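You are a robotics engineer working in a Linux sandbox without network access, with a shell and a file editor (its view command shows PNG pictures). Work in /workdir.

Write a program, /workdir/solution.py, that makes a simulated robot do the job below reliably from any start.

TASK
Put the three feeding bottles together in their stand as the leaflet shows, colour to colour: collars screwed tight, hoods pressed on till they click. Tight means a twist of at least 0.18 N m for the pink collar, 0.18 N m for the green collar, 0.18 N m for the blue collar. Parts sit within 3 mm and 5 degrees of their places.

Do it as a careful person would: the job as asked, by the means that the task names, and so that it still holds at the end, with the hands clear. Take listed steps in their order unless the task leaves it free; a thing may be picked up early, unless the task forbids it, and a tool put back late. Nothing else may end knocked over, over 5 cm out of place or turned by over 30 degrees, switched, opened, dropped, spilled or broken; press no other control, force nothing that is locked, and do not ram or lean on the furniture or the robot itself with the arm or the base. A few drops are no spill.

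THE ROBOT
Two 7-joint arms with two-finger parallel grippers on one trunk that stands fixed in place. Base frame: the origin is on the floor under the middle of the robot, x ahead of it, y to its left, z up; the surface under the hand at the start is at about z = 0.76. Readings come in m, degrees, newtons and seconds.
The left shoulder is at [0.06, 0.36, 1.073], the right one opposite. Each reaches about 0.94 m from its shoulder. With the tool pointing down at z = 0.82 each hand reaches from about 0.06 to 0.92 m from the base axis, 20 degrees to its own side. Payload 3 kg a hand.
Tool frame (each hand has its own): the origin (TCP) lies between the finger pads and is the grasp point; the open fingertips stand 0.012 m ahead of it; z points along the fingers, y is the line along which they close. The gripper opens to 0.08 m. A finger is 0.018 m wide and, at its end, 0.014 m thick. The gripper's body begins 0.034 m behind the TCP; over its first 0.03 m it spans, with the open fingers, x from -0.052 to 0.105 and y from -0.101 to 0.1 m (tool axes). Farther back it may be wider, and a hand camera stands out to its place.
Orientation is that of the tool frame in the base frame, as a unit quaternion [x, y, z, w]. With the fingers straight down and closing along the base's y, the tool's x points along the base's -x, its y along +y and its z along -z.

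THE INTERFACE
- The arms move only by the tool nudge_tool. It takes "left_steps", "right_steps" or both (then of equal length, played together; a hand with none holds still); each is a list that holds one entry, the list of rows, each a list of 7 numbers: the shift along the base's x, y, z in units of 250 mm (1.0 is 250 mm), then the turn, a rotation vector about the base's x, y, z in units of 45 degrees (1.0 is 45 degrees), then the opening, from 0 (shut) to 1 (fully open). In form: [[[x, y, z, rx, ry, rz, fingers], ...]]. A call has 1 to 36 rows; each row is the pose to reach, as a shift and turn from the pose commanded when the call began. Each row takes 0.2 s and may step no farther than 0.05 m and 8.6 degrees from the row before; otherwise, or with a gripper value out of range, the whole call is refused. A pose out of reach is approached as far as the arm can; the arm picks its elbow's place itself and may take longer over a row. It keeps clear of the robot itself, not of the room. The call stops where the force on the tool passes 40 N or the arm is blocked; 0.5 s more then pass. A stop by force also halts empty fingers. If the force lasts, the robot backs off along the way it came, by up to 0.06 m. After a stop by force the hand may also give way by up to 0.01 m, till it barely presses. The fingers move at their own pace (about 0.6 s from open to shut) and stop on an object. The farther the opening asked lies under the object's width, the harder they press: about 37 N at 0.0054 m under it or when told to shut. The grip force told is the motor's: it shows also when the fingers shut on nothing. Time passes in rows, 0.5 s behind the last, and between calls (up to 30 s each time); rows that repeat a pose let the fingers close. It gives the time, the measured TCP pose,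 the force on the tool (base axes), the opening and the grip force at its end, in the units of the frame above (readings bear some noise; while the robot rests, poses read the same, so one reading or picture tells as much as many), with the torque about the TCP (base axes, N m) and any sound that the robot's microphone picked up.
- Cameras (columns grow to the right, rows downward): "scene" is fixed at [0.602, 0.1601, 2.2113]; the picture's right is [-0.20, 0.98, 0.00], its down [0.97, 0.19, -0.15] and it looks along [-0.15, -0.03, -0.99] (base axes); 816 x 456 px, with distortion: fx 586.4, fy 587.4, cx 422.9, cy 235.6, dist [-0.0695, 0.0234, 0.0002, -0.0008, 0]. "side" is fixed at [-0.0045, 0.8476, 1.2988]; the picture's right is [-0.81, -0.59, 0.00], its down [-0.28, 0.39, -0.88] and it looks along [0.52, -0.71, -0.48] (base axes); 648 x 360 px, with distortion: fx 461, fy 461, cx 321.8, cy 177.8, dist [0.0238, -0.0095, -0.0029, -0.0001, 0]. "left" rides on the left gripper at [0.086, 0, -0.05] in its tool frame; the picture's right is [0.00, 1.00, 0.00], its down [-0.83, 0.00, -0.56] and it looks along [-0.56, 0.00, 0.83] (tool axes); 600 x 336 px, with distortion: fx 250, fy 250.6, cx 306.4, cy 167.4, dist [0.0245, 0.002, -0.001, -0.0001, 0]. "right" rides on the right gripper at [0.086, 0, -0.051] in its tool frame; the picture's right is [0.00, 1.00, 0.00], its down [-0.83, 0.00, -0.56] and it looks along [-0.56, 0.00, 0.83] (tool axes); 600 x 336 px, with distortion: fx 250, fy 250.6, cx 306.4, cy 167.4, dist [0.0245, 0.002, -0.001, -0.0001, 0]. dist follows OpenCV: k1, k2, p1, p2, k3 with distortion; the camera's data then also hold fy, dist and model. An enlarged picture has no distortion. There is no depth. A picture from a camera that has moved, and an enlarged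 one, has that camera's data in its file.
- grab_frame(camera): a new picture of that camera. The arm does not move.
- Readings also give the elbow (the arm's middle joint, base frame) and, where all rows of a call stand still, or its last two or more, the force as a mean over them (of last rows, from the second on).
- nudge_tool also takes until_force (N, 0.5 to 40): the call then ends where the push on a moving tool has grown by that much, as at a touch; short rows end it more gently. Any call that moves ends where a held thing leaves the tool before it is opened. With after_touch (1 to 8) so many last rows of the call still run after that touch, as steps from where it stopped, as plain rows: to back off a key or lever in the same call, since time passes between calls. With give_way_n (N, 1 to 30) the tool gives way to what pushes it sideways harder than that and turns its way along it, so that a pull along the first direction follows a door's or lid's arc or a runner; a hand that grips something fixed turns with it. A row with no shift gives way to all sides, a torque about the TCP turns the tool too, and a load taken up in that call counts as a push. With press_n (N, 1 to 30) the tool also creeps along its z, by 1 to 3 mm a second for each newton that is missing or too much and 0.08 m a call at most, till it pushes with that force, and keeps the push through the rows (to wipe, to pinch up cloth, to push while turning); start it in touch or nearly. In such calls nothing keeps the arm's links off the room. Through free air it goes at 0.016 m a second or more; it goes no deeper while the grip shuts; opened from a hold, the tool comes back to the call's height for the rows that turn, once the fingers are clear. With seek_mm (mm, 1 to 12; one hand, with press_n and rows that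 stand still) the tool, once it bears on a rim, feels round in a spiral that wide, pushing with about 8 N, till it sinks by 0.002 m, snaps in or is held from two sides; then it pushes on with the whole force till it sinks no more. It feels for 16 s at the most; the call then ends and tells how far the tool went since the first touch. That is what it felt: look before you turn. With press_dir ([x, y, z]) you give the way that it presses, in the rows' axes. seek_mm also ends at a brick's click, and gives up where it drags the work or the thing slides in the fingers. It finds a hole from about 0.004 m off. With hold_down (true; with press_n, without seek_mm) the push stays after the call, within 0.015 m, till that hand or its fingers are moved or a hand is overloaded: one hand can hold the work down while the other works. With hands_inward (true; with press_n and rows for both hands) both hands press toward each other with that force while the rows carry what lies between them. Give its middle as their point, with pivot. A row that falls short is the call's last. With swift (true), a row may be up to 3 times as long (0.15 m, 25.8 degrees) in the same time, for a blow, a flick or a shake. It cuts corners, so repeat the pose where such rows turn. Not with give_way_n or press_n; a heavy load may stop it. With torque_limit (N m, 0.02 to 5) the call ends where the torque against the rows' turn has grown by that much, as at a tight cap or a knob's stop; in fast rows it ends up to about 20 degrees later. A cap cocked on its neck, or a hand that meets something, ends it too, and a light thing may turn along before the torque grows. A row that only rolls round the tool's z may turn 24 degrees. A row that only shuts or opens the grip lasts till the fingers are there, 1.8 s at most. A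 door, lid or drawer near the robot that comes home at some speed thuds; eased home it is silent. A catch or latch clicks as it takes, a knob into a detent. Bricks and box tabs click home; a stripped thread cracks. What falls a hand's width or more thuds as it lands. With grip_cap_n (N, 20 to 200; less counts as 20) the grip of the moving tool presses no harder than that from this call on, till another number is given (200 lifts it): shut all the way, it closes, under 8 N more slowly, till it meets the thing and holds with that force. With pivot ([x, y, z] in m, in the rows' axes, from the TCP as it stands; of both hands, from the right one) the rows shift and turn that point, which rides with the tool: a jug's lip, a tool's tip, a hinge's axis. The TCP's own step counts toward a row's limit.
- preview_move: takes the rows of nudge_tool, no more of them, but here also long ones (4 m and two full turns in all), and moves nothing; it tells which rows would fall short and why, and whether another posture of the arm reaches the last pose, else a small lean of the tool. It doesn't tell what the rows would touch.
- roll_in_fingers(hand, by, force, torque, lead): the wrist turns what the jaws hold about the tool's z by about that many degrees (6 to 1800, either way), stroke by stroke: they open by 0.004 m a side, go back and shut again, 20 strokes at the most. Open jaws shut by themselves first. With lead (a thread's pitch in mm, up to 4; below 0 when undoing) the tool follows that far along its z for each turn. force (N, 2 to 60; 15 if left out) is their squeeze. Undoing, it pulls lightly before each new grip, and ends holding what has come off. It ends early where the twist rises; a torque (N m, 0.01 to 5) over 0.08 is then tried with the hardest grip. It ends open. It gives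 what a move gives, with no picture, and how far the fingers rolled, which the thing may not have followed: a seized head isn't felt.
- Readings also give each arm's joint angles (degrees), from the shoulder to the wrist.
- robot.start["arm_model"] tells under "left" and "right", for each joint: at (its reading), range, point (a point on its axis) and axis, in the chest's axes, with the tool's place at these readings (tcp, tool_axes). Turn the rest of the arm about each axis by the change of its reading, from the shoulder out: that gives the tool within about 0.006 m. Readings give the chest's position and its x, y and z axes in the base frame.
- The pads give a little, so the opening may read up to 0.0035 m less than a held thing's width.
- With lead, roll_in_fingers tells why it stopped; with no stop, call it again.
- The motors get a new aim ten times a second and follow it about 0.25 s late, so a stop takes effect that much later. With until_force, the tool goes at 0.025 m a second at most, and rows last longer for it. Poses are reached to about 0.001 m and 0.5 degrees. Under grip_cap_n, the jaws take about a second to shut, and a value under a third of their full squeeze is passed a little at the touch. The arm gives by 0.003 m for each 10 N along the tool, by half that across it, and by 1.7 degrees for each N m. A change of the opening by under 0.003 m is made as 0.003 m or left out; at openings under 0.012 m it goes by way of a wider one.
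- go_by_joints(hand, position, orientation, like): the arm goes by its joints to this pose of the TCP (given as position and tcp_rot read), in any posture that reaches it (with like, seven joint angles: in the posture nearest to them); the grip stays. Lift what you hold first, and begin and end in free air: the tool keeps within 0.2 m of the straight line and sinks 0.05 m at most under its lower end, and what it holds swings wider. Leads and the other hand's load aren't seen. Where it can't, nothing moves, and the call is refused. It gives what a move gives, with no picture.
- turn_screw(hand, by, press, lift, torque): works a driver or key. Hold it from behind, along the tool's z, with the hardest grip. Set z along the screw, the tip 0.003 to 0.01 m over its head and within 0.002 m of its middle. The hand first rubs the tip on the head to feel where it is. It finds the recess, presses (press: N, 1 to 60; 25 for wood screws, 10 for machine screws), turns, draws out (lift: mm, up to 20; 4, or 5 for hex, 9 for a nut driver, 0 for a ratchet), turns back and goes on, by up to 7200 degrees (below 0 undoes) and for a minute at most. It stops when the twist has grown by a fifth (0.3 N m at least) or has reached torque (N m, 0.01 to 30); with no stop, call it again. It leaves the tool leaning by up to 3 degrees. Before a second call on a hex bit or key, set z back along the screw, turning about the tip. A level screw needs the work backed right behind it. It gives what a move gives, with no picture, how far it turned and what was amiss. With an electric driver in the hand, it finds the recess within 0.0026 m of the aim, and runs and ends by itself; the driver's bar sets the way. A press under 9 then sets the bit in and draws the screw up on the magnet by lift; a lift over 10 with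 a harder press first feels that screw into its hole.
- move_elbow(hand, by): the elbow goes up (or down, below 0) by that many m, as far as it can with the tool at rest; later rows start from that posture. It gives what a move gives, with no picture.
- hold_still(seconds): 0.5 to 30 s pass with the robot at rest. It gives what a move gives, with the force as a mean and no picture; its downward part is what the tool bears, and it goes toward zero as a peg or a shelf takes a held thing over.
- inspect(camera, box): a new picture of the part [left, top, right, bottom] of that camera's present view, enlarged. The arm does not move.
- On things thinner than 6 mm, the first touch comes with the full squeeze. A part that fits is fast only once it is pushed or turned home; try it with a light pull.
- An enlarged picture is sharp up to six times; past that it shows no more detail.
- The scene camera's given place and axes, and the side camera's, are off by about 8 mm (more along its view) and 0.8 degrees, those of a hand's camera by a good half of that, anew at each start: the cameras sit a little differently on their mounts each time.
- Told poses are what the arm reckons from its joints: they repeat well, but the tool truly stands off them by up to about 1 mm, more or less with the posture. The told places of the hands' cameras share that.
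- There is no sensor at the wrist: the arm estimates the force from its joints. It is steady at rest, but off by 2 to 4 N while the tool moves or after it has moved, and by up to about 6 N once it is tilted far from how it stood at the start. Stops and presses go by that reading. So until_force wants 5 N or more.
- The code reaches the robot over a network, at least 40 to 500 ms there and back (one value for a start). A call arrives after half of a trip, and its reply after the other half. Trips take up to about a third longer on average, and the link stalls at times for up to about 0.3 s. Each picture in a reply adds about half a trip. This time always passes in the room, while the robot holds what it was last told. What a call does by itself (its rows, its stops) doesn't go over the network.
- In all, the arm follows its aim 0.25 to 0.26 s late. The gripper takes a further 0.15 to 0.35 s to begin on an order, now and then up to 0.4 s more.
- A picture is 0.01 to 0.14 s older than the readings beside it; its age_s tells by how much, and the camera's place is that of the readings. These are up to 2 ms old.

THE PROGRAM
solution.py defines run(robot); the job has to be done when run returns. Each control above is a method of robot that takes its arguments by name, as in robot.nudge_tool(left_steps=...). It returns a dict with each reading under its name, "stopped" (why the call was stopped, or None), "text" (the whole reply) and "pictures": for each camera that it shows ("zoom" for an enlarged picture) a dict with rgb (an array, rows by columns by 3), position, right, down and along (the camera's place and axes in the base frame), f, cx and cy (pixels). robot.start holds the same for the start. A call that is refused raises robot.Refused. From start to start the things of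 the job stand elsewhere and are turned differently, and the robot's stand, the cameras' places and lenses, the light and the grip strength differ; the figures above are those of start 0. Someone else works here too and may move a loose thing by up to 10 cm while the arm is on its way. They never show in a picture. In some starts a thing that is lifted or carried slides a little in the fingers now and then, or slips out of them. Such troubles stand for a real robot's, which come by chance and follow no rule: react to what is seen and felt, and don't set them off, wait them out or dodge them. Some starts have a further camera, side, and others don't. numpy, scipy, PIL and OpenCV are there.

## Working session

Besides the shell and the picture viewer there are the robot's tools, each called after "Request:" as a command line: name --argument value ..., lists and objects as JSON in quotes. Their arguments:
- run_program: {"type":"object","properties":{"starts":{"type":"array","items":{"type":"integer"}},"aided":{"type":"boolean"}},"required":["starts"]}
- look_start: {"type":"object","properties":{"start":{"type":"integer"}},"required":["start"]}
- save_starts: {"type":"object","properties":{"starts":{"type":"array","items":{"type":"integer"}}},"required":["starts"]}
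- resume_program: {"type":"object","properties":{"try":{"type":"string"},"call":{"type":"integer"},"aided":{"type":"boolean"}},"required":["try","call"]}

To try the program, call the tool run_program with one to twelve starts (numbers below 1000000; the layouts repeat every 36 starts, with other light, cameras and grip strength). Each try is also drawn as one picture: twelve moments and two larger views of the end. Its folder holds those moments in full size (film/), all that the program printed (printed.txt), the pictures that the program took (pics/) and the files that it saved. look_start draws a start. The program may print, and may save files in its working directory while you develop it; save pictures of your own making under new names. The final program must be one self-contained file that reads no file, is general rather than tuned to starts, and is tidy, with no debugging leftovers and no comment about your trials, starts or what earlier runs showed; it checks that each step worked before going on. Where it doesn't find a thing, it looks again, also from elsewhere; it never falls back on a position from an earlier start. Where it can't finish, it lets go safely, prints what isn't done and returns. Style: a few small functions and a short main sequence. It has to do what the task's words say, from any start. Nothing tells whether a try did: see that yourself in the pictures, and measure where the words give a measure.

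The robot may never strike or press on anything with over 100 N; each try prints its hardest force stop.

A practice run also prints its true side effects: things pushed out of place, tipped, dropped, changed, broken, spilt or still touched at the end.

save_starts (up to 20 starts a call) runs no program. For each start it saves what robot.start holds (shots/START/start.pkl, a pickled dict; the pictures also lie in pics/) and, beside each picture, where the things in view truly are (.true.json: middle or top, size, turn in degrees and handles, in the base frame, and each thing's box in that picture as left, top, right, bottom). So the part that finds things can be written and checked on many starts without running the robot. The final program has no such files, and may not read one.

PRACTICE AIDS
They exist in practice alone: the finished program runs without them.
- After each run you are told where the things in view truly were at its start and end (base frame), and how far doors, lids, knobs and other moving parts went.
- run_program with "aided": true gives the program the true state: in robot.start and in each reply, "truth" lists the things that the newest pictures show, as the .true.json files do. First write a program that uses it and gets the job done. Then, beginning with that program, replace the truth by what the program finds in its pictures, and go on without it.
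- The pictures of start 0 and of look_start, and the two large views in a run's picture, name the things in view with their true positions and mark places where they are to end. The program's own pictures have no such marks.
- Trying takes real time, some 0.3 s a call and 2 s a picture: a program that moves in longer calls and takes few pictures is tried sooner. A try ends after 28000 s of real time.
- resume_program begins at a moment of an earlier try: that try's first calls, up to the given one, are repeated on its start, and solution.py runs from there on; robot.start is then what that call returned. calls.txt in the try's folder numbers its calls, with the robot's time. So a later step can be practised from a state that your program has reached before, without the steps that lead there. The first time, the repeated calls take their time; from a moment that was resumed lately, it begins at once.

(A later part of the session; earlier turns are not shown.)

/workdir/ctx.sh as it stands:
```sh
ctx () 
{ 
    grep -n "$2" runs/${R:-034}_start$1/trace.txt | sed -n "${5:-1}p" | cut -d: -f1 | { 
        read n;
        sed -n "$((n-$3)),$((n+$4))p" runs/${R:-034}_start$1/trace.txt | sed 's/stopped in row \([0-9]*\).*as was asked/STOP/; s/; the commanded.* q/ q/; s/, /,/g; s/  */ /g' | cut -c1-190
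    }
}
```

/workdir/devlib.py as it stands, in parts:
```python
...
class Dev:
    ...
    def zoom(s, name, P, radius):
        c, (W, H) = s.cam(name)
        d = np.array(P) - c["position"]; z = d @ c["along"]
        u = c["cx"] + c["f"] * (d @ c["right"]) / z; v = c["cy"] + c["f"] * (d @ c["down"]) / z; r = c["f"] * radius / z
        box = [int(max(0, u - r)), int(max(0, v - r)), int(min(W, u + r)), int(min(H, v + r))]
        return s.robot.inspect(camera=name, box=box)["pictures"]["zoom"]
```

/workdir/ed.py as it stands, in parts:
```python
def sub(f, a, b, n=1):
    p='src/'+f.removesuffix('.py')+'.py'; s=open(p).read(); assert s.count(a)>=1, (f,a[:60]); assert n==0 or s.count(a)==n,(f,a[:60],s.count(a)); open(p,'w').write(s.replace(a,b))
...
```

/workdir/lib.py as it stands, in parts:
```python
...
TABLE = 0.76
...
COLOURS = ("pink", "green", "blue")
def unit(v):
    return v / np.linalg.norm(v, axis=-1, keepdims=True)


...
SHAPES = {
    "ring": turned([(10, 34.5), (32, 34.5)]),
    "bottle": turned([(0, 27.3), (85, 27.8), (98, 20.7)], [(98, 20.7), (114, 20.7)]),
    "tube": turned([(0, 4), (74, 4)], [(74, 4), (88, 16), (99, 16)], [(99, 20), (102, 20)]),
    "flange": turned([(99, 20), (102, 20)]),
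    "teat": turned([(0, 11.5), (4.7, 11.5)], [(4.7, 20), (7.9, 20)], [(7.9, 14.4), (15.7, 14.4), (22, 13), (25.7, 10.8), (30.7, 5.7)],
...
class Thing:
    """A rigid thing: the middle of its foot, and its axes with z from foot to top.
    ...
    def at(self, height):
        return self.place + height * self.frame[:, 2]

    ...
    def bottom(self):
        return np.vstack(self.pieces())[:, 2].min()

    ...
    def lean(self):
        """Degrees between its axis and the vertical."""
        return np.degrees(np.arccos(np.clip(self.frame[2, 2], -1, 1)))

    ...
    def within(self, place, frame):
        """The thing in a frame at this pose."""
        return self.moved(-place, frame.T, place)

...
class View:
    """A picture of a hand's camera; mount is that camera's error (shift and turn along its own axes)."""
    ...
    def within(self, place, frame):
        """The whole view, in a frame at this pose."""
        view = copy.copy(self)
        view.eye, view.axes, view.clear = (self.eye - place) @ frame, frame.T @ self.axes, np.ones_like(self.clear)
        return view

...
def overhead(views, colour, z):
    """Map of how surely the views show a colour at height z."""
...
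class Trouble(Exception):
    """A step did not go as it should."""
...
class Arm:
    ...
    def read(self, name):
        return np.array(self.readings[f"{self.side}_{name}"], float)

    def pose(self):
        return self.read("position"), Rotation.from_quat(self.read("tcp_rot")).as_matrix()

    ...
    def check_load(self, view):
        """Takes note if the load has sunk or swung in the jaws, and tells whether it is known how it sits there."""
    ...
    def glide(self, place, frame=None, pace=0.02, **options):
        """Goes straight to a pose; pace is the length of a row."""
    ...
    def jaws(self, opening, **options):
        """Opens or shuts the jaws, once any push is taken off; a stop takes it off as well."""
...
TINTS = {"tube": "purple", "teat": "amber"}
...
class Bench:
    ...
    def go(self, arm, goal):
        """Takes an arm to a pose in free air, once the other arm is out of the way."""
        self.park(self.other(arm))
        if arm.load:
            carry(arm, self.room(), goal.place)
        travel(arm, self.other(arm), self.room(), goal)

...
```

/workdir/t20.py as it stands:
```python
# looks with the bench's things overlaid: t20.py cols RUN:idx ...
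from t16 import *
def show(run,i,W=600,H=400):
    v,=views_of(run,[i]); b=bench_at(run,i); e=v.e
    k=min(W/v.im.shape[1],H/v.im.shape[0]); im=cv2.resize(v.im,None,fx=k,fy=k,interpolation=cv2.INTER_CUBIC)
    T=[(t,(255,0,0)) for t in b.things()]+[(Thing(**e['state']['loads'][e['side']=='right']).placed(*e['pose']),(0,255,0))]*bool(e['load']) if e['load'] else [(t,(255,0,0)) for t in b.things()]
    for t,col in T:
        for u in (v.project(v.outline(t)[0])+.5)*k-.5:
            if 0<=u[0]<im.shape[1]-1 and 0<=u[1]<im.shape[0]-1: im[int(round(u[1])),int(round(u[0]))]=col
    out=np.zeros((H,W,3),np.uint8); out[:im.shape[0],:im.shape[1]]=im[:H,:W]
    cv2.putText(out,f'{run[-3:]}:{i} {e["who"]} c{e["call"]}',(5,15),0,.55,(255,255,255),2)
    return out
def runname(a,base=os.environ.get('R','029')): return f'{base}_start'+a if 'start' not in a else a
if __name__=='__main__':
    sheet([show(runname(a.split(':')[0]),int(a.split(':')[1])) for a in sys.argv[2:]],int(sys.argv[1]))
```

```bash
cd /workdir && . ./ctx.sh; for s in 121 127; do echo "--- $s"; R=043 ctx $s "does not stay put" 26 3 | cut -c1-150 | grep -v "revised\|seen_top"; done; echo; R=043 ctx 121 "has moved" 3 1 | cut -c1-150;  R=043 ctx 121 "has moved" 3 1 2 | cut -c1-150; R=043 ctx 121 "has moved" 3 1 3 | cut -c1-150
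```

```text
--- 121
 105 163.7 l carry [0.3968,-0.0428,0.8541] F [-2.4,2.1,1.5] Tz -0.14 w 0.0373 q [53,29,2,110,-17,70,-20]
 106 165.1 l rise [0.3963,-0.0429,0.9124] F [-0.3,0.7,3.7] Tz -0.18 w 0.0373 q [54,23,1,109,-15,76,-22]
 107 166.3 l carry [0.427,-0.0254,0.9126] F [0.5,3.3,1.1] Tz 0.03 w 0.0373 q [52,24,0,109,-16,75,-25]
 108 167.4 l rise [0.4268,-0.0254,0.9457] F [-1.1,1.8,0.1] Tz -0.08 w 0.0373 q [52,21,0,108,-16,79,-26]
 109 172.3 l go [0.4717,0.0001,1.0366] F [-0.7,2.1,0.2] Tz -0.06 w 0.0373 q [40,38,3,70,-4,123,-182]
 110 172.3 look 29 left confirm
 111 172.3 look 30 left line_up
 111 172.3 fit check_load tube moved [0.8,0.6,-0.2] turned 0.0 match 0.58 [0.0391,0.0006,0.0357]
 111 172.3 fit check_load tube moved [27.7,-0.3,-1.3] turned 22.0 match 0.50 [0.0157,-0.0003,0.0498]
 111 172.3 fit check_load tube moved [21.4,0.1,-7.5] turned 11.8 match 0.53 [0.0231,0.0001,0.045]
 111 172.3 fit check_load tube moved [12.7,0.3,-8.8] turned 0.6 match 0.54 [0.0279,0.0003,0.0414]
 111 172.3 fit check_load tube moved [11.6,0.7,-9.0] turned 14.2 match 0.56 [0.0393,0.0007,0.0356]
 111 172.3 fit check_load tube moved [1.4,0.7,-0.6] turned 0.9 match 0.58 [0.0396,0.0007,0.0353]
 111 172.3 fit check_load tube moved [-7.8,0.5,11.4] turned 13.9 match 0.59 [0.0384,0.0005,0.0362]
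 111 172.3 fit check_load tube moved [-11.8,0.5,19.2] turned 7.4 match 0.60 [0.0393,0.0005,0.0311]
 111 172.3 fit check_load tube moved [-12.4,0.3,27.1] turned 11.4 match 0.58 [0.04,0.0003,0.0255]
 111 172.3 fit check_load tube moved [-14.6,-0.3,31.2] turned 9.7 match 0.57 [0.0357,-0.0003,0.016]
 111 172.3 fit check_load tube moved [24.4,-0.1,-7.1] turned 23.2 match 0.50 [0.0178,-0.0001,0.0485]
 111 172.3 fit check_load tube moved [16.0,0.1,-11.9] turned 11.9 match 0.53 [0.0231,0.0001,0.045]
 111 172.3 fit check_load tube moved [7.3,0.3,-13.2] turned 0.5 match 0.53 [0.0278,0.0003,0.0415]
 111 172.3 fit check_load tube moved [6.0,0.6,-13.4] turned 13.9 match 0.57 [0.039,0.0006,0.0357]
 111 172.3 fit check_load tube moved [-4.0,0.7,-5.0] turned 1.0 match 0.58 [0.0397,0.0007,0.0353]
 111 172.3 fit check_load tube moved [-13.4,0.5,7.1] turned 13.5 match 0.59 [0.0383,0.0005,0.0363]
 111 172.3 fit check_load tube moved [-17.0,0.5,15.8] turned 10.6 match 0.61 [0.0395,0.0005,0.0323]
 111 172.3 fit check_load tube moved [-17.7,0.3,23.6] turned 13.2 match 0.58 [0.0402,0.0003,0.0264]
 111 172.3 fit check_load tube moved [-19.1,-0.2,28.6] turned 12.6 match 0.57 [0.0365,-0.0002,0.0179]
 111 172.3 !! the tube does not stay put in the fingers
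 111 172.3 == recover
 111 172.3 == lay_down left
 112 177.9 l go [0.4405,0.046,1.0967] F [0.0,1.5,-0.5] Tz -0.01 w 0.0373 q [48,8,3,105,-26,100,-117]
--- 127
 131 230.7 l carry [0.5181,0.2567,0.8546] F [0.9,-0.7,1.0] Tz -0.22 w 0.0371 q [-7,12,14,141,59,37,47]
 132 232.4 l rise [0.5179,0.2565,0.9294] F [2.6,-0.1,1.0] Tz -0.34 w 0.0371 q [-8,1,12,143,52,44,57]
 133 234.9 l carry [0.4324,0.1196,0.9294] F [2.8,-1.8,0.9] Tz -0.28 w 0.0371 q [5,-7,24,152,68,33,64]
 134 236.9 l rise [0.4322,0.1199,1.0361] F [1.1,-1.1,0.4] Tz -0.06 w 0.0371 q [3,-22,22,150,56,48,80]
 135 243.6 l go [0.4321,0.12,1.0356] F [0.9,0.0,-2.4] Tz -0.15 w 0.0371 q [20,11,4,111,17,101,-158]
 136 243.6 look 35 left confirm
 137 243.6 look 36 left line_up
 137 243.6 fit check_load tube moved [-8.1,1.7,13.5] turned 0.0 match 0.49 [0.0266,0.0017,0.0515]
 137 243.6 fit check_load tube moved [15.1,0.5,7.7] turned 11.2 match 0.30 [-0.0005,0.0005,0.0568]
 137 243.6 fit check_load tube moved [15.4,1.4,7.1] turned 16.2 match 0.51 [0.0131,0.0014,0.0585]
 137 243.6 fit check_load tube moved [6.9,1.2,4.2] turned 9.1 match 0.51 [0.018,0.0012,0.0545]
 137 243.6 fit check_load tube moved [1.1,1.4,4.1] turned 3.8 match 0.53 [0.0249,0.0014,0.0497]
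 137 243.6 fit check_load tube moved [-11.3,1.3,13.6] turned 10.0 match 0.52 [0.0235,0.0013,0.0516]
 137 243.6 fit check_load tube moved [-3.5,0.7,6.0] turned 0.1 match 0.36 [0.0399,0.0007,0.0337]
 137 243.6 fit check_load tube moved [-6.3,0.6,11.9] turned 4.4 match 0.39 [0.0427,0.0006,0.0274]
 137 243.6 fit check_load tube moved [-5.0,0.5,17.8] turned 12.2 match 0.42 [0.0464,0.0005,0.0201]
 137 243.6 fit check_load tube moved [-3.9,0.0,20.4] turned 13.4 match 0.37 [0.0463,0.0,0.0093]
 137 243.6 fit check_load tube moved [13.1,0.8,3.2] turned 14.9 match 0.34 [0.0027,0.0008,0.0571]
 137 243.6 fit check_load tube moved [11.7,1.4,1.6] turned 17.7 match 0.56 [0.0144,0.0014,0.0579]
 137 243.6 fit check_load tube moved [5.5,1.1,-3.4] turned 11.3 match 0.52 [0.0216,0.0011,0.0517]
 137 243.6 fit check_load tube moved [-3.9,1.4,-0.8] turned 3.8 match 0.53 [0.0249,0.0014,0.0497]
 137 243.6 fit check_load tube moved [-16.2,1.3,8.8] turned 9.9 match 0.53 [0.0236,0.0013,0.0516]
 137 243.6 fit check_load tube moved [-21.3,1.8,19.0] turned 12.6 match 0.47 [0.0271,0.0018,0.0516]
 137 243.6 fit check_load tube moved [-28.7,1.4,23.8] turned 4.3 match 0.50 [0.0255,0.0014,0.0442]
 137 243.6 fit check_load tube moved [-30.9,1.3,33.9] turned 5.6 match 0.49 [0.0255,0.0013,0.041]
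 137 243.6 fit check_load tube moved [-27.3,0.9,37.4] turned 13.1 match 0.44 [0.028,0.0009,0.0311]
 137 243.6 !! the tube does not stay put in the fingers
 137 243.6 == recover
 137 243.6 == lay_down left
 138 251.4 l go [0.53,0.2307,1.0959] F [2.7,-1.2,-1.9] Tz -0.22 w 0.0371 q [6,11,0,101,19,104,-62]

 332 544.4 r rise [0.4082,0.0624,0.9782] F [-0.1,-0.4,2.4] Tz -0.13 w 0.0455 q [40,6,10,125,-2,48,-174]
 333 545.8 r go [0.4748,0.0888,0.9775] F [-0.4,-1.4,-0.2] Tz -0.11 w 0.0455 q [45,16,2,111,-1,52,-177]
 334 545.8 look 81 right confirm
 334 545.8 !! something on the table has moved
 334 545.8 == recover
 336 548.9 == lay_down right
 337 559.5 r go [0.3474,0.1763,0.843] F [1.0,0.6,-0.1] Tz -0.04 w 0.0455 q [64,30,-2,113,3,39,-165]
 338 559.5 look 82 right confirm
 338 559.5 !! something on the table has moved
 339 560.8 r back_off [0.3467,0.1762,0.8829] F [0.2,1.5,0.2] Tz -0.21 w 0.0455 q [63,25,-1,113,2,44,-165]
 340 562.6 == lay_down right
 341 573.3 r go [0.3552,0.2682,0.8431] F [-0.5,-0.6,0.5] Tz -0.17 w 0.0455 q [62,42,3,90,-1,49,-160]
 342 573.3 look 83 right confirm
 342 573.3 !! something on the table has moved
 343 574.6 r back_off [0.3545,0.2683,0.8826] F [-0.7,-0.3,-1.2] Tz 0.0 w 0.0455 q [64,39,1,90,0,53,-160]
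```

```bash
cd /workdir && cat src/b_shapes.py | sed -n 1,85p; grep -n "def hand_shape" -A16 src/*.py; sed -n '/def bench_at/,$p' replay.py
```

```text
def turned(*profiles):
    """Convex pieces of a solid of revolution, each given by (height, radius) pairs in mm."""
    angles = np.linspace(0, 2 * np.pi, 48, endpoint=False)
    return [np.array([[r * np.cos(a), r * np.sin(a), h] for h, r in profile for a in angles]) / 1000 for profile in profiles]


def box(xs, ys, zs):
    """Corners of a box, given by its spans in mm."""
    return np.array(list(itertools.product(xs, ys, zs))) / 1000


SHAPES = {
    "ring": turned([(10, 34.5), (32, 34.5)]),
    "bottle": turned([(0, 27.3), (85, 27.8), (98, 20.7)], [(98, 20.7), (114, 20.7)]),
    "tube": turned([(0, 4), (74, 4)], [(74, 4), (88, 16), (99, 16)], [(99, 20), (102, 20)]),
    "flange": turned([(99, 20), (102, 20)]),
    "teat": turned([(0, 11.5), (4.7, 11.5)], [(4.7, 20), (7.9, 20)], [(7.9, 14.4), (15.7, 14.4), (22, 13), (25.7, 10.8), (30.7, 5.7)],
                   [(30.7, 5.2), (37.7, 5.8), (44.2, 2.6)]),
    "nipple": turned([(11, 14.4), (15.7, 14.4), (22, 13), (25.7, 10.8), (30.7, 5.7)], [(30.7, 5.2), (37.7, 5.8), (44.2, 2.6)]),
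    "collar": turned([(0, 27), (11.3, 27)], [(11.3, 24), (19.3, 24)]),
    "ledge": turned([(18, 17)]),
    "core": turned([(8, 7), (18, 7), (28, 7)]),
    "hood": turned([(0, 27), (4, 27), (20, 26.2), (32, 25), (42, 21), (48, 16.5), (49.5, 12)]),
    "stand": [box((-130, 130), (-44, 44), (0, 10))],
    "rack": [box((-110, 110), (-35, 35), (0, 10))] + [turned([(10, 11), (42, 11)])[0] + [x, 0, 0] for x in (-0.075, 0, 0.075)],
    "leaflet": [np.array([[x, y, z] for y in (-0.215, 0.215) for x, z in ((-0.09, 0), (0.064, 0.266), (0.09, 0))])],
}
SHAPES["squeezed teat"] = [piece * [1, 0.73, 1] for piece in SHAPES["teat"]]


def hand_shape(opening):
    """Convex pieces of the gripper in its tool frame; the two fingers come first."""
    gap = 500 * opening
    finger = np.vstack([box((-9, 9), (gap, gap + 14), (-8, 12)), box((-11, 11), (gap + 6, gap + 26), (-34,))])
    return [finger, finger * [1, -1, 1], np.vstack([box((-19, 19), (-101, 101), (-34,)), box((-31, 31), (-103, 103), (-70, -100))]),
            box((-52, -28), (-25, 25), (-45, -85)), box((68, 105), (-16, 16), (-34, -70)), box((28, 80), (-12, 12), (-55, -100)),
            turned([(-100, 46), (-150, 46)])[0]]


@dataclass(eq=False)
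class Thing:
    """A rigid thing: the middle of its foot, and its axes with z from foot to top.

    match is the share of its outline that was seen; worked counts the steps done on it since it was put in place.
    """
    kind: str
    colour: str
    place: np.ndarray
    frame: np.ndarray
    match: float = 0.0
    worked: int = 0

    def __str__(self):
        return f"{self.colour} {self.kind}" if self.colour in COLOURS else self.kind

    def pieces(self):
        return [piece @ self.frame.T + self.place for piece in SHAPES[self.kind]]

    def at(self, height):
        return self.place + height * self.frame[:, 2]

    def middle(self):
        heights = np.vstack(SHAPES[self.kind])[:, 2]
        return self.at((heights.min() + heights.max()) / 2)

    def bottom(self):
        return np.vstack(self.pieces())[:, 2].min()

    def top(self):
        return np.vstack(self.pieces())[:, 2].max()

    def lean(self):
        """Degrees between its axis and the vertical."""
        return np.degrees(np.arccos(np.clip(self.frame[2, 2], -1, 1)))

    def placed(self, place, frame):
        """The thing, known in a frame at this pose, in the outer frame."""
        return self.moved(place, frame, np.zeros(3))

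    def within(self, place, frame):
        """The thing in a frame at this pose."""
        return self.moved(-place, frame.T, place)

    def moved(self, shift, spin, pivot):
        return replace(self, place=spin @ (self.place - pivot) + pivot + shift, frame=spin @ self.frame)
src/b_shapes.py:31:def hand_shape(opening):
src/b_shapes.py-32-    """Convex pieces of the gripper in its tool frame; the two fingers come first."""
src/b_shapes.py-33-    gap = 500 * opening
src/b_shapes.py-34-    finger = np.vstack([box((-9, 9), (gap, gap + 14), (-8, 12)), box((-11, 11), (gap + 6, gap + 26), (-34,))])
src/b_shapes.py-35-    return [finger, finger * [1, -1, 1], np.vstack([box((-19, 19), (-101, 101), (-34,)), box((-31, 31), (-103, 103), (-70, -100))]),
src/b_shapes.py-36-            box((-52, -28), (-25, 25), (-45, -85)), box((68, 105), (-16, 16), (-34, -70)), box((28, 80), (-12, 12), (-55, -100)),
src/b_shapes.py-37-            turned([(-100, 46), (-150, 46)])[0]]
src/b_shapes.py-38-
src/b_shapes.py-39-
src/b_shapes.py-40-@dataclass(eq=False)
src/b_shapes.py-41-class Thing:
src/b_shapes.py-42-    """A rigid thing: the middle of its foot, and its axes with z from foot to top.
src/b_shapes.py-43-
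src/b_shapes.py-44-    match is the share of its outline that was seen; worked counts the steps done on it since it was put in place.
src/b_shapes.py-45-    """
src/b_shapes.py-46-    kind: str
src/b_shapes.py-47-    colour: str
def bench_at(run, i):
    """bench as at look i of a run (other arm: its last logged posture or lookout)"""
    L=pickle.load(open(f'runs/{run}/log.pkl','rb')); e=L['log'][i]; s=e['state']; b=Bench(_Fake(int(run.split('start')[1])))
    T=lambda d: d and Thing(**d)
    b.table=s['table']; b.fixtures=[T(d) for d in s['fixtures']]; b.loose=[T(d) for d in s['loose']]; b.stacks={c:[T(d) for d in v] for c,v in s['stacks'].items()}
    for a in b.arms: a.walls=Room([],b.table)
    for a,m,w,l in zip(b.arms,s['mounts'],s['woods'],s['loads']):
        a.mount,a.wood,a.load=m,w,T(l)
        if a.side==e['side']: put(a,e['q'])
        else: put(a,b.lookout(a,LOOKOUTS[a.side][0]).posture)
    return b
def put(a,q):
    _,_,p,R=a.chain.forward(np.array(q)[None]); a.readings[a.side+'_joint angles']=np.degrees(q); a.readings[a.side+'_position']=p[0]; a.readings[a.side+'_tcp_rot']=Rotation.from_matrix(R[0]).as_quat()
def explain(b, arm, goal, start=None):
    other=b.other(arm); room=b.room(); path=np.linspace(arm.posture() if start is None else start,goal.posture,24)
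    print('q',np.degrees(path[[0,-1]]).round().astype(int).tolist())
    print('room',(room.margin(arm,path,arm.width(),arm.load)*1000).round().astype(int).tolist())
    print('balls',((room.gap(balls(arm,path)[:,:8],.1)-BALL).min(0)*1000).round().astype(int).tolist())
    print('other',(apart(balls(arm,path),balls(other,other.posture()[None]))*1000).round().astype(int).tolist())
def bench_call(run, call):
    """bench as after a call, with both arms' logged postures"""
    L=pickle.load(open(f'runs/{run}/log.pkl','rb')); S=L['states']; s=pickle.loads(S[max(k for k in S if k<=call)]); b=Bench(_Fake(int(run.split('start')[1])))
    T=lambda d: d and Thing(**d)
    b.table=s['table']; b.fixtures=[T(d) for d in s['fixtures']]; b.loose=[T(d) for d in s['loose']]; b.stacks={c:[T(d) for d in v] for c,v in s['stacks'].items()}
    for a in b.arms: a.walls=Room([],b.table)
    for a,m,w,l,g in zip(b.arms,s['mounts'],s['woods'],s['loads'],s.get('swings',(0,0))): a.mount,a.wood,a.load,a.swings=m,w,T(l),g
    for l in open(f'runs/{run}/trace.txt'):
        m=re.match(r' *(\d+) +\S+ +([lr]) .* w (\S+) .*q (\[.*\])',l)
        if m and int(m[1])<=call:
            a=b.arms[m[2]=='r']; put(a,np.radians(eval(m[4]))); a.readings[a.side+'_gripper_width']=float(m[3])
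    return b
```

```bash
cd /workdir && R=043 python3 t20.py 3 121:28 121:30 127:36 121:81 121:82 121:83 2>&1 | tail -3
```

```text
(no output)
```

View /workdir/v/a.png

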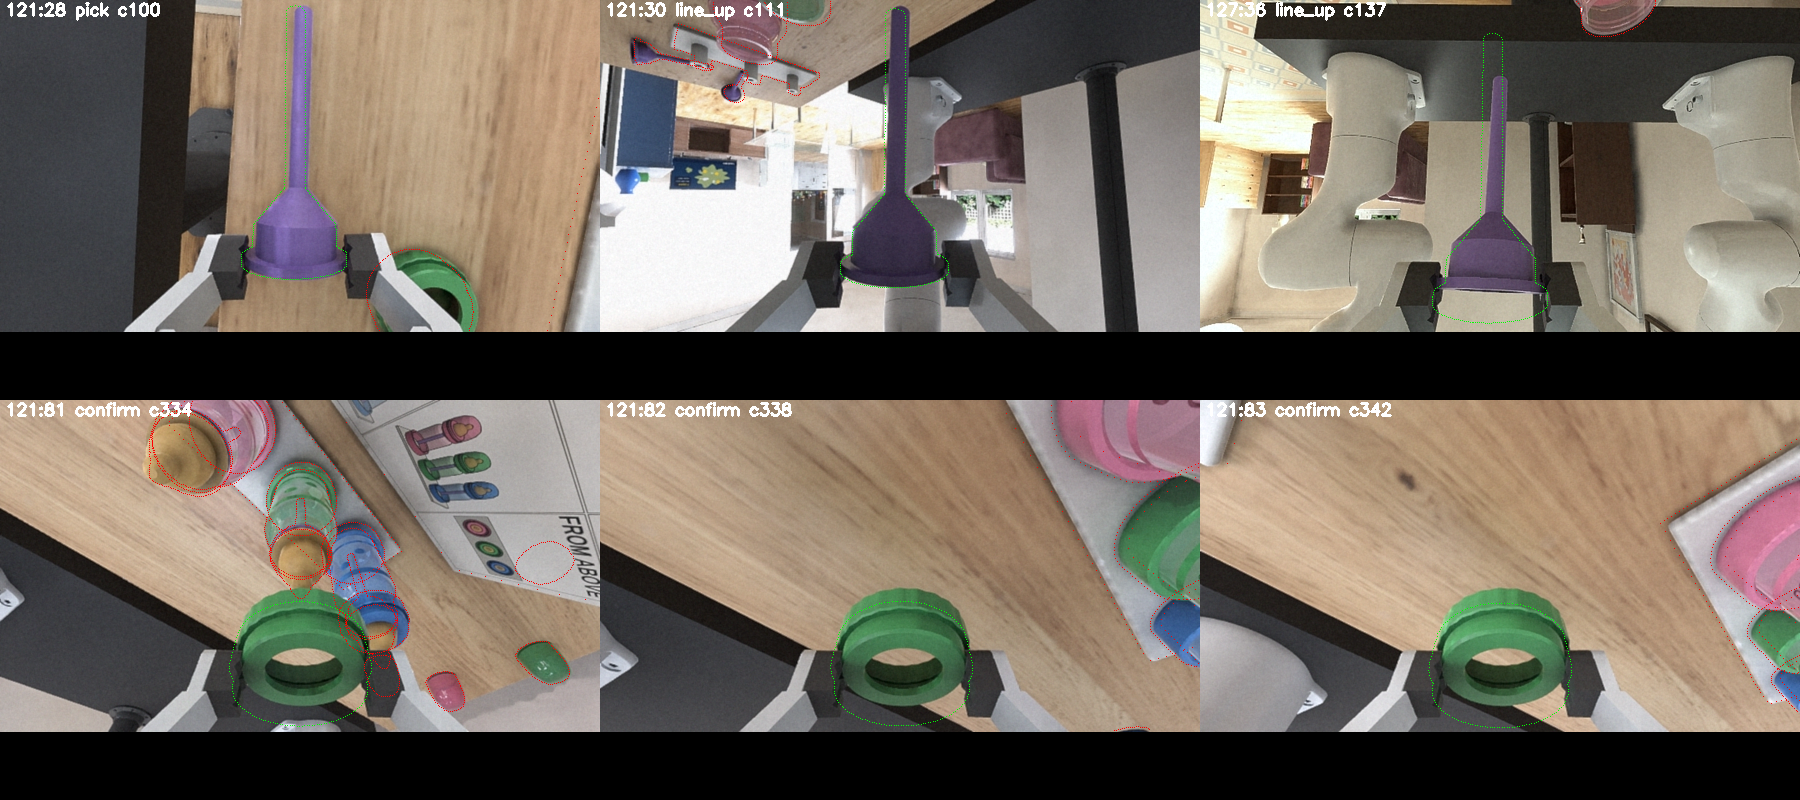

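```bash
cd /workdir && cp lib.py lib_old.py && python3 - <<'E'
from ed import sub
sub('f_arm','''class Arm:
    """One arm with''','''def centred(load):
    """A part in the tool frame as the jaws centre it between them."""
    flat = np.array([1, 0, 1])
    along, axis = -load.place @ load.frame[:, 2], unit(load.frame[:, 2] * flat)
    return replace(load, place=load.at(along) * flat - along * axis, frame=np.array([np.cross([0, 1, 0], axis), [0, 1, 0], axis]).T)


class Arm:
    """One arm with''')
sub('f_arm','''        """Takes note of a part as the load, which the jaws have centred between them."""
        load, flat = part.within(*self.pose()), np.array([1, 0, 1])
        along, axis = -load.place @ load.frame[:, 2], unit(load.frame[:, 2] * flat)
        axes = np.array([np.cross([0, 1, 0], axis), [0, 1, 0], axis]).T
        self.load, self.swings = replace(load, place=load.at(along) * flat - along * axis, frame=axes), 30 < part.lean() < 150
''','''        """Takes note of a part as the load."""
        self.load, self.swings = centred(part.within(*self.pose())), 30 < part.lean() < 150
''')
sub('f_arm','''            best = seen if seen.match > max(needed, best.match) else best
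        if best.match > 0.5 and np.linalg.norm(best.place - load.place) > 0.003:
            self.load = replace(best, kind=load.kind, place=best.place * [1, 0, 1])
''','''            best = seen if seen.match > max(needed, best.match) and seen.bottom() > PALM else best
        if best.match > 0.5 and np.linalg.norm(centred(best).place - load.place) > 0.003:
            self.load = replace(centred(best), kind=load.kind)
''')
sub('c_view','''SWINGS = (0.005, 0.001, 0.005, 0, 0.1, 0)
SHIFTS = (0.005, 0.001, 0.005, 0, 0, 0)''','''SWINGS = (0.005, 0.001, 0.005, 0.01, 0.1, 0.01)
SHIFTS = (0.005, 0.001, 0.005, 0.01, 0, 0.01)''')
sub('b_shapes','''SHAPES["squeezed teat"] = [piece * [1, 0.73, 1] for piece in SHAPES["teat"]]
''','''SHAPES["squeezed teat"] = [piece * [1, 0.73, 1] for piece in SHAPES["teat"]]
PALM = -0.04
''')
sub('h_bench','''        """A wide look from where the arm is, to see that no part lies near it where none is known; a spot is doubted only once."""''',
'''        """A wide look from where the arm is, to see that no part lies near it where none is known.

        A spot is doubted only once, and never for the colour of the load, which may have shifted in the jaws.
        """''')
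sub('h_bench','''        maps = [overhead([rest], colour, TABLE) for colour in (*COLOURS, "purple", "amber")]
''','''        maps = {colour: overhead([rest], colour, TABLE) for colour in (*COLOURS, *TINTS.values())}
''')
sub('h_bench','''        maps[-1] -= 1.3 * cv2.blur(maps[-1], (25, 25)) / (cv2.blur(visible, (25, 25)) + 0.05)
        strange = np.any([cv2.blur(np.float32(near * seen), (5, 5)) > 0.3 for seen in maps], 0) & ~self.doubted''',
'''        maps["amber"] -= 1.3 * cv2.blur(maps["amber"], (25, 25)) / (cv2.blur(visible, (25, 25)) + 0.05)
        maps.pop(arm.load and arm.load.colour, None)
        strange = np.any([cv2.blur(np.float32(near * seen), (5, 5)) > 0.3 for seen in maps.values()], 0) & ~self.doubted''')
E
./build.sh lib.py
cat > t40.py <<'E'
# old vs new check_load on recorded looks with a swinging load
import sys, glob, os, pickle, time, numpy as np, lib, lib_old, pic
def chk(M, e, c, L, k):
    p,R=e['pose']; a=M.Arm.__new__(M.Arm); a.load=M.Thing(**e['load']); a.swings=True; a.pose=lambda:(p,R)
    v=M.View(c,e['state']['woods'][k],L['mounts'][k]); l0=a.load
    ok=a.check_load(v)
    return ok, np.linalg.norm(a.load.place-l0.place)*1000, np.degrees(np.arccos(min(1,a.load.frame[:,2]@l0.frame[:,2]))), a.load
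n=0
for run in sys.argv[1:]:
    L=pickle.load(open(run+'/log.pkl','rb')); fs=sorted(glob.glob(run+'/pics/*zoom.png'), key=lambda f:int(os.path.basename(f).split('_')[0]))
    tr=open(run+'/trace.txt').read().split('\n'); idx=[]
    for j,l in enumerate(tr):
        if ' look ' in l and any('check_load' in x for x in tr[j+1:j+2]): idx.append(int(l.split()[3]))
    for i in idx:
        e=L['log'][i]; k=e['side']=='right'
        if not e['load'] or not (e['state'].get('swings',(0,0))[k] or e['load']['kind']=='tube'): continue
        c=pic.load(fs[i]); o=chk(lib_old,e,c,L,k); w=chk(lib,e,c,L,k); n+=1
        if o[0]!=w[0] or np.linalg.norm(o[3].place-w[3].place)>0.002:
            print(run[5:],i,e['who'],e['load']['kind'],'old',o[0],round(o[1],1),round(o[2],1),'new',w[0],round(w[1],1),round(w[2],1),flush=True)
print(n)
E
export OMP_NUM_THREADS=1; (timeout 280 python3 t40.py runs/043_start* > /tmp/a1 2>&1 & timeout 280 python3 t40.py runs/042_start* runs/041_start* > /tmp/a2 2>&1; wait); cat /tmp/a1 /tmp/a2
```

```text
043_start121 28 pick tube old False 0.0 0.0 new True 0.0 0.0
043_start121 30 line_up tube old False 0.0 0.0 new True 0.0 0.0
043_start121 31 confirm tube old False 0.0 0.0 new True 0.0 0.0
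043_start122 34 pick tube old True 0.0 0.0 new True 4.1 5.8
043_start123 34 pick tube old True 0.0 0.0 new True 4.3 0.0
043_start123 35 confirm tube old True 0.0 0.0 new True 5.5 0.0
043_start123 45 pick tube old True 4.5 6.1 new True 3.6 0.0
043_start125 42 confirm tube old True 68.7 38.7 new True 0.0 0.0
043_start127 36 line_up tube old False 0.0 0.0 new True 31.6 17.2
043_start127 37 confirm tube old False 0.0 0.0 new True 31.5 17.2
043_start128 42 line_up tube old True 3.1 0.0 new True 0.0 0.0
043_start129 30 line_up tube old True 4.0 0.0 new True 0.0 0.0
93
042_start108 35 confirm tube old True 3.6 3.7 new True 0.0 0.0
042_start110 86 line_up tube old True 3.0 0.0 new True 0.0 0.0
042_start111 43 pick tube old True 6.3 6.9 new True 5.7 0.0
042_start133 45 pick tube old False 17.2 21.7 new True 16.8 21.2
041_start100 40 pick tube old True 0.0 0.0 new True 3.4 0.0
041_start103 38 pick tube old False 0.0 0.0 new True 7.6 16.4
041_start103 39 confirm tube old True 13.3 18.6 new True 10.0 18.0
041_start104 46 pick tube old True 0.0 0.0 new True 3.2 0.0
041_start105 13 pick tube old True 3.7 0.0 new True 0.0 0.0
041_start97 41 line_up tube old True 2.9 0.0 new True 0.0 0.0
205
```

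```bash
cd /workdir && python3 - <<'E'
from ed import sub
sub('j_skills','''    if not options:
        raise Trouble(f"there is no room''','''    if not options:
        bench.doubted[:] = False
        raise Trouble(f"there is no room''')
sub('m_main','''    """Lowers whatever is still held till it touches, and lets it go."""
    for arm in bench.arms:
        if arm.load:
''','''    """Lowers whatever is still held, well inside the table's edges, till it touches, and lets it go."""
    for arm in bench.arms:
        if arm.load:
            arm.glide(np.clip(arm.pose()[0], [*bench.table[0] + 0.14, 0], [*bench.table[1] - 0.2, 2]))
''')
E
./build.sh lib.py && timeout 400 ./fk.sh 17 2>&1 | tail; ./mk.sh; cp -r src src_bak_044
```

```text
17 sim 1021 real 115 [tube, tube] bo0.7/0.7/0.2 tu1.4/0.5/1.6 te0.3/0.7/0.7 co0.6/0.1/1.2 ho0.8/0.4/0.9 
    l nudge [add, fetch, pick, glide] room 4 other 461 x1 
    r nudge [run_down, press] room 4 other 198 x1 
    r nudge [run_down, release_collar] room 4 other 198 x1
```

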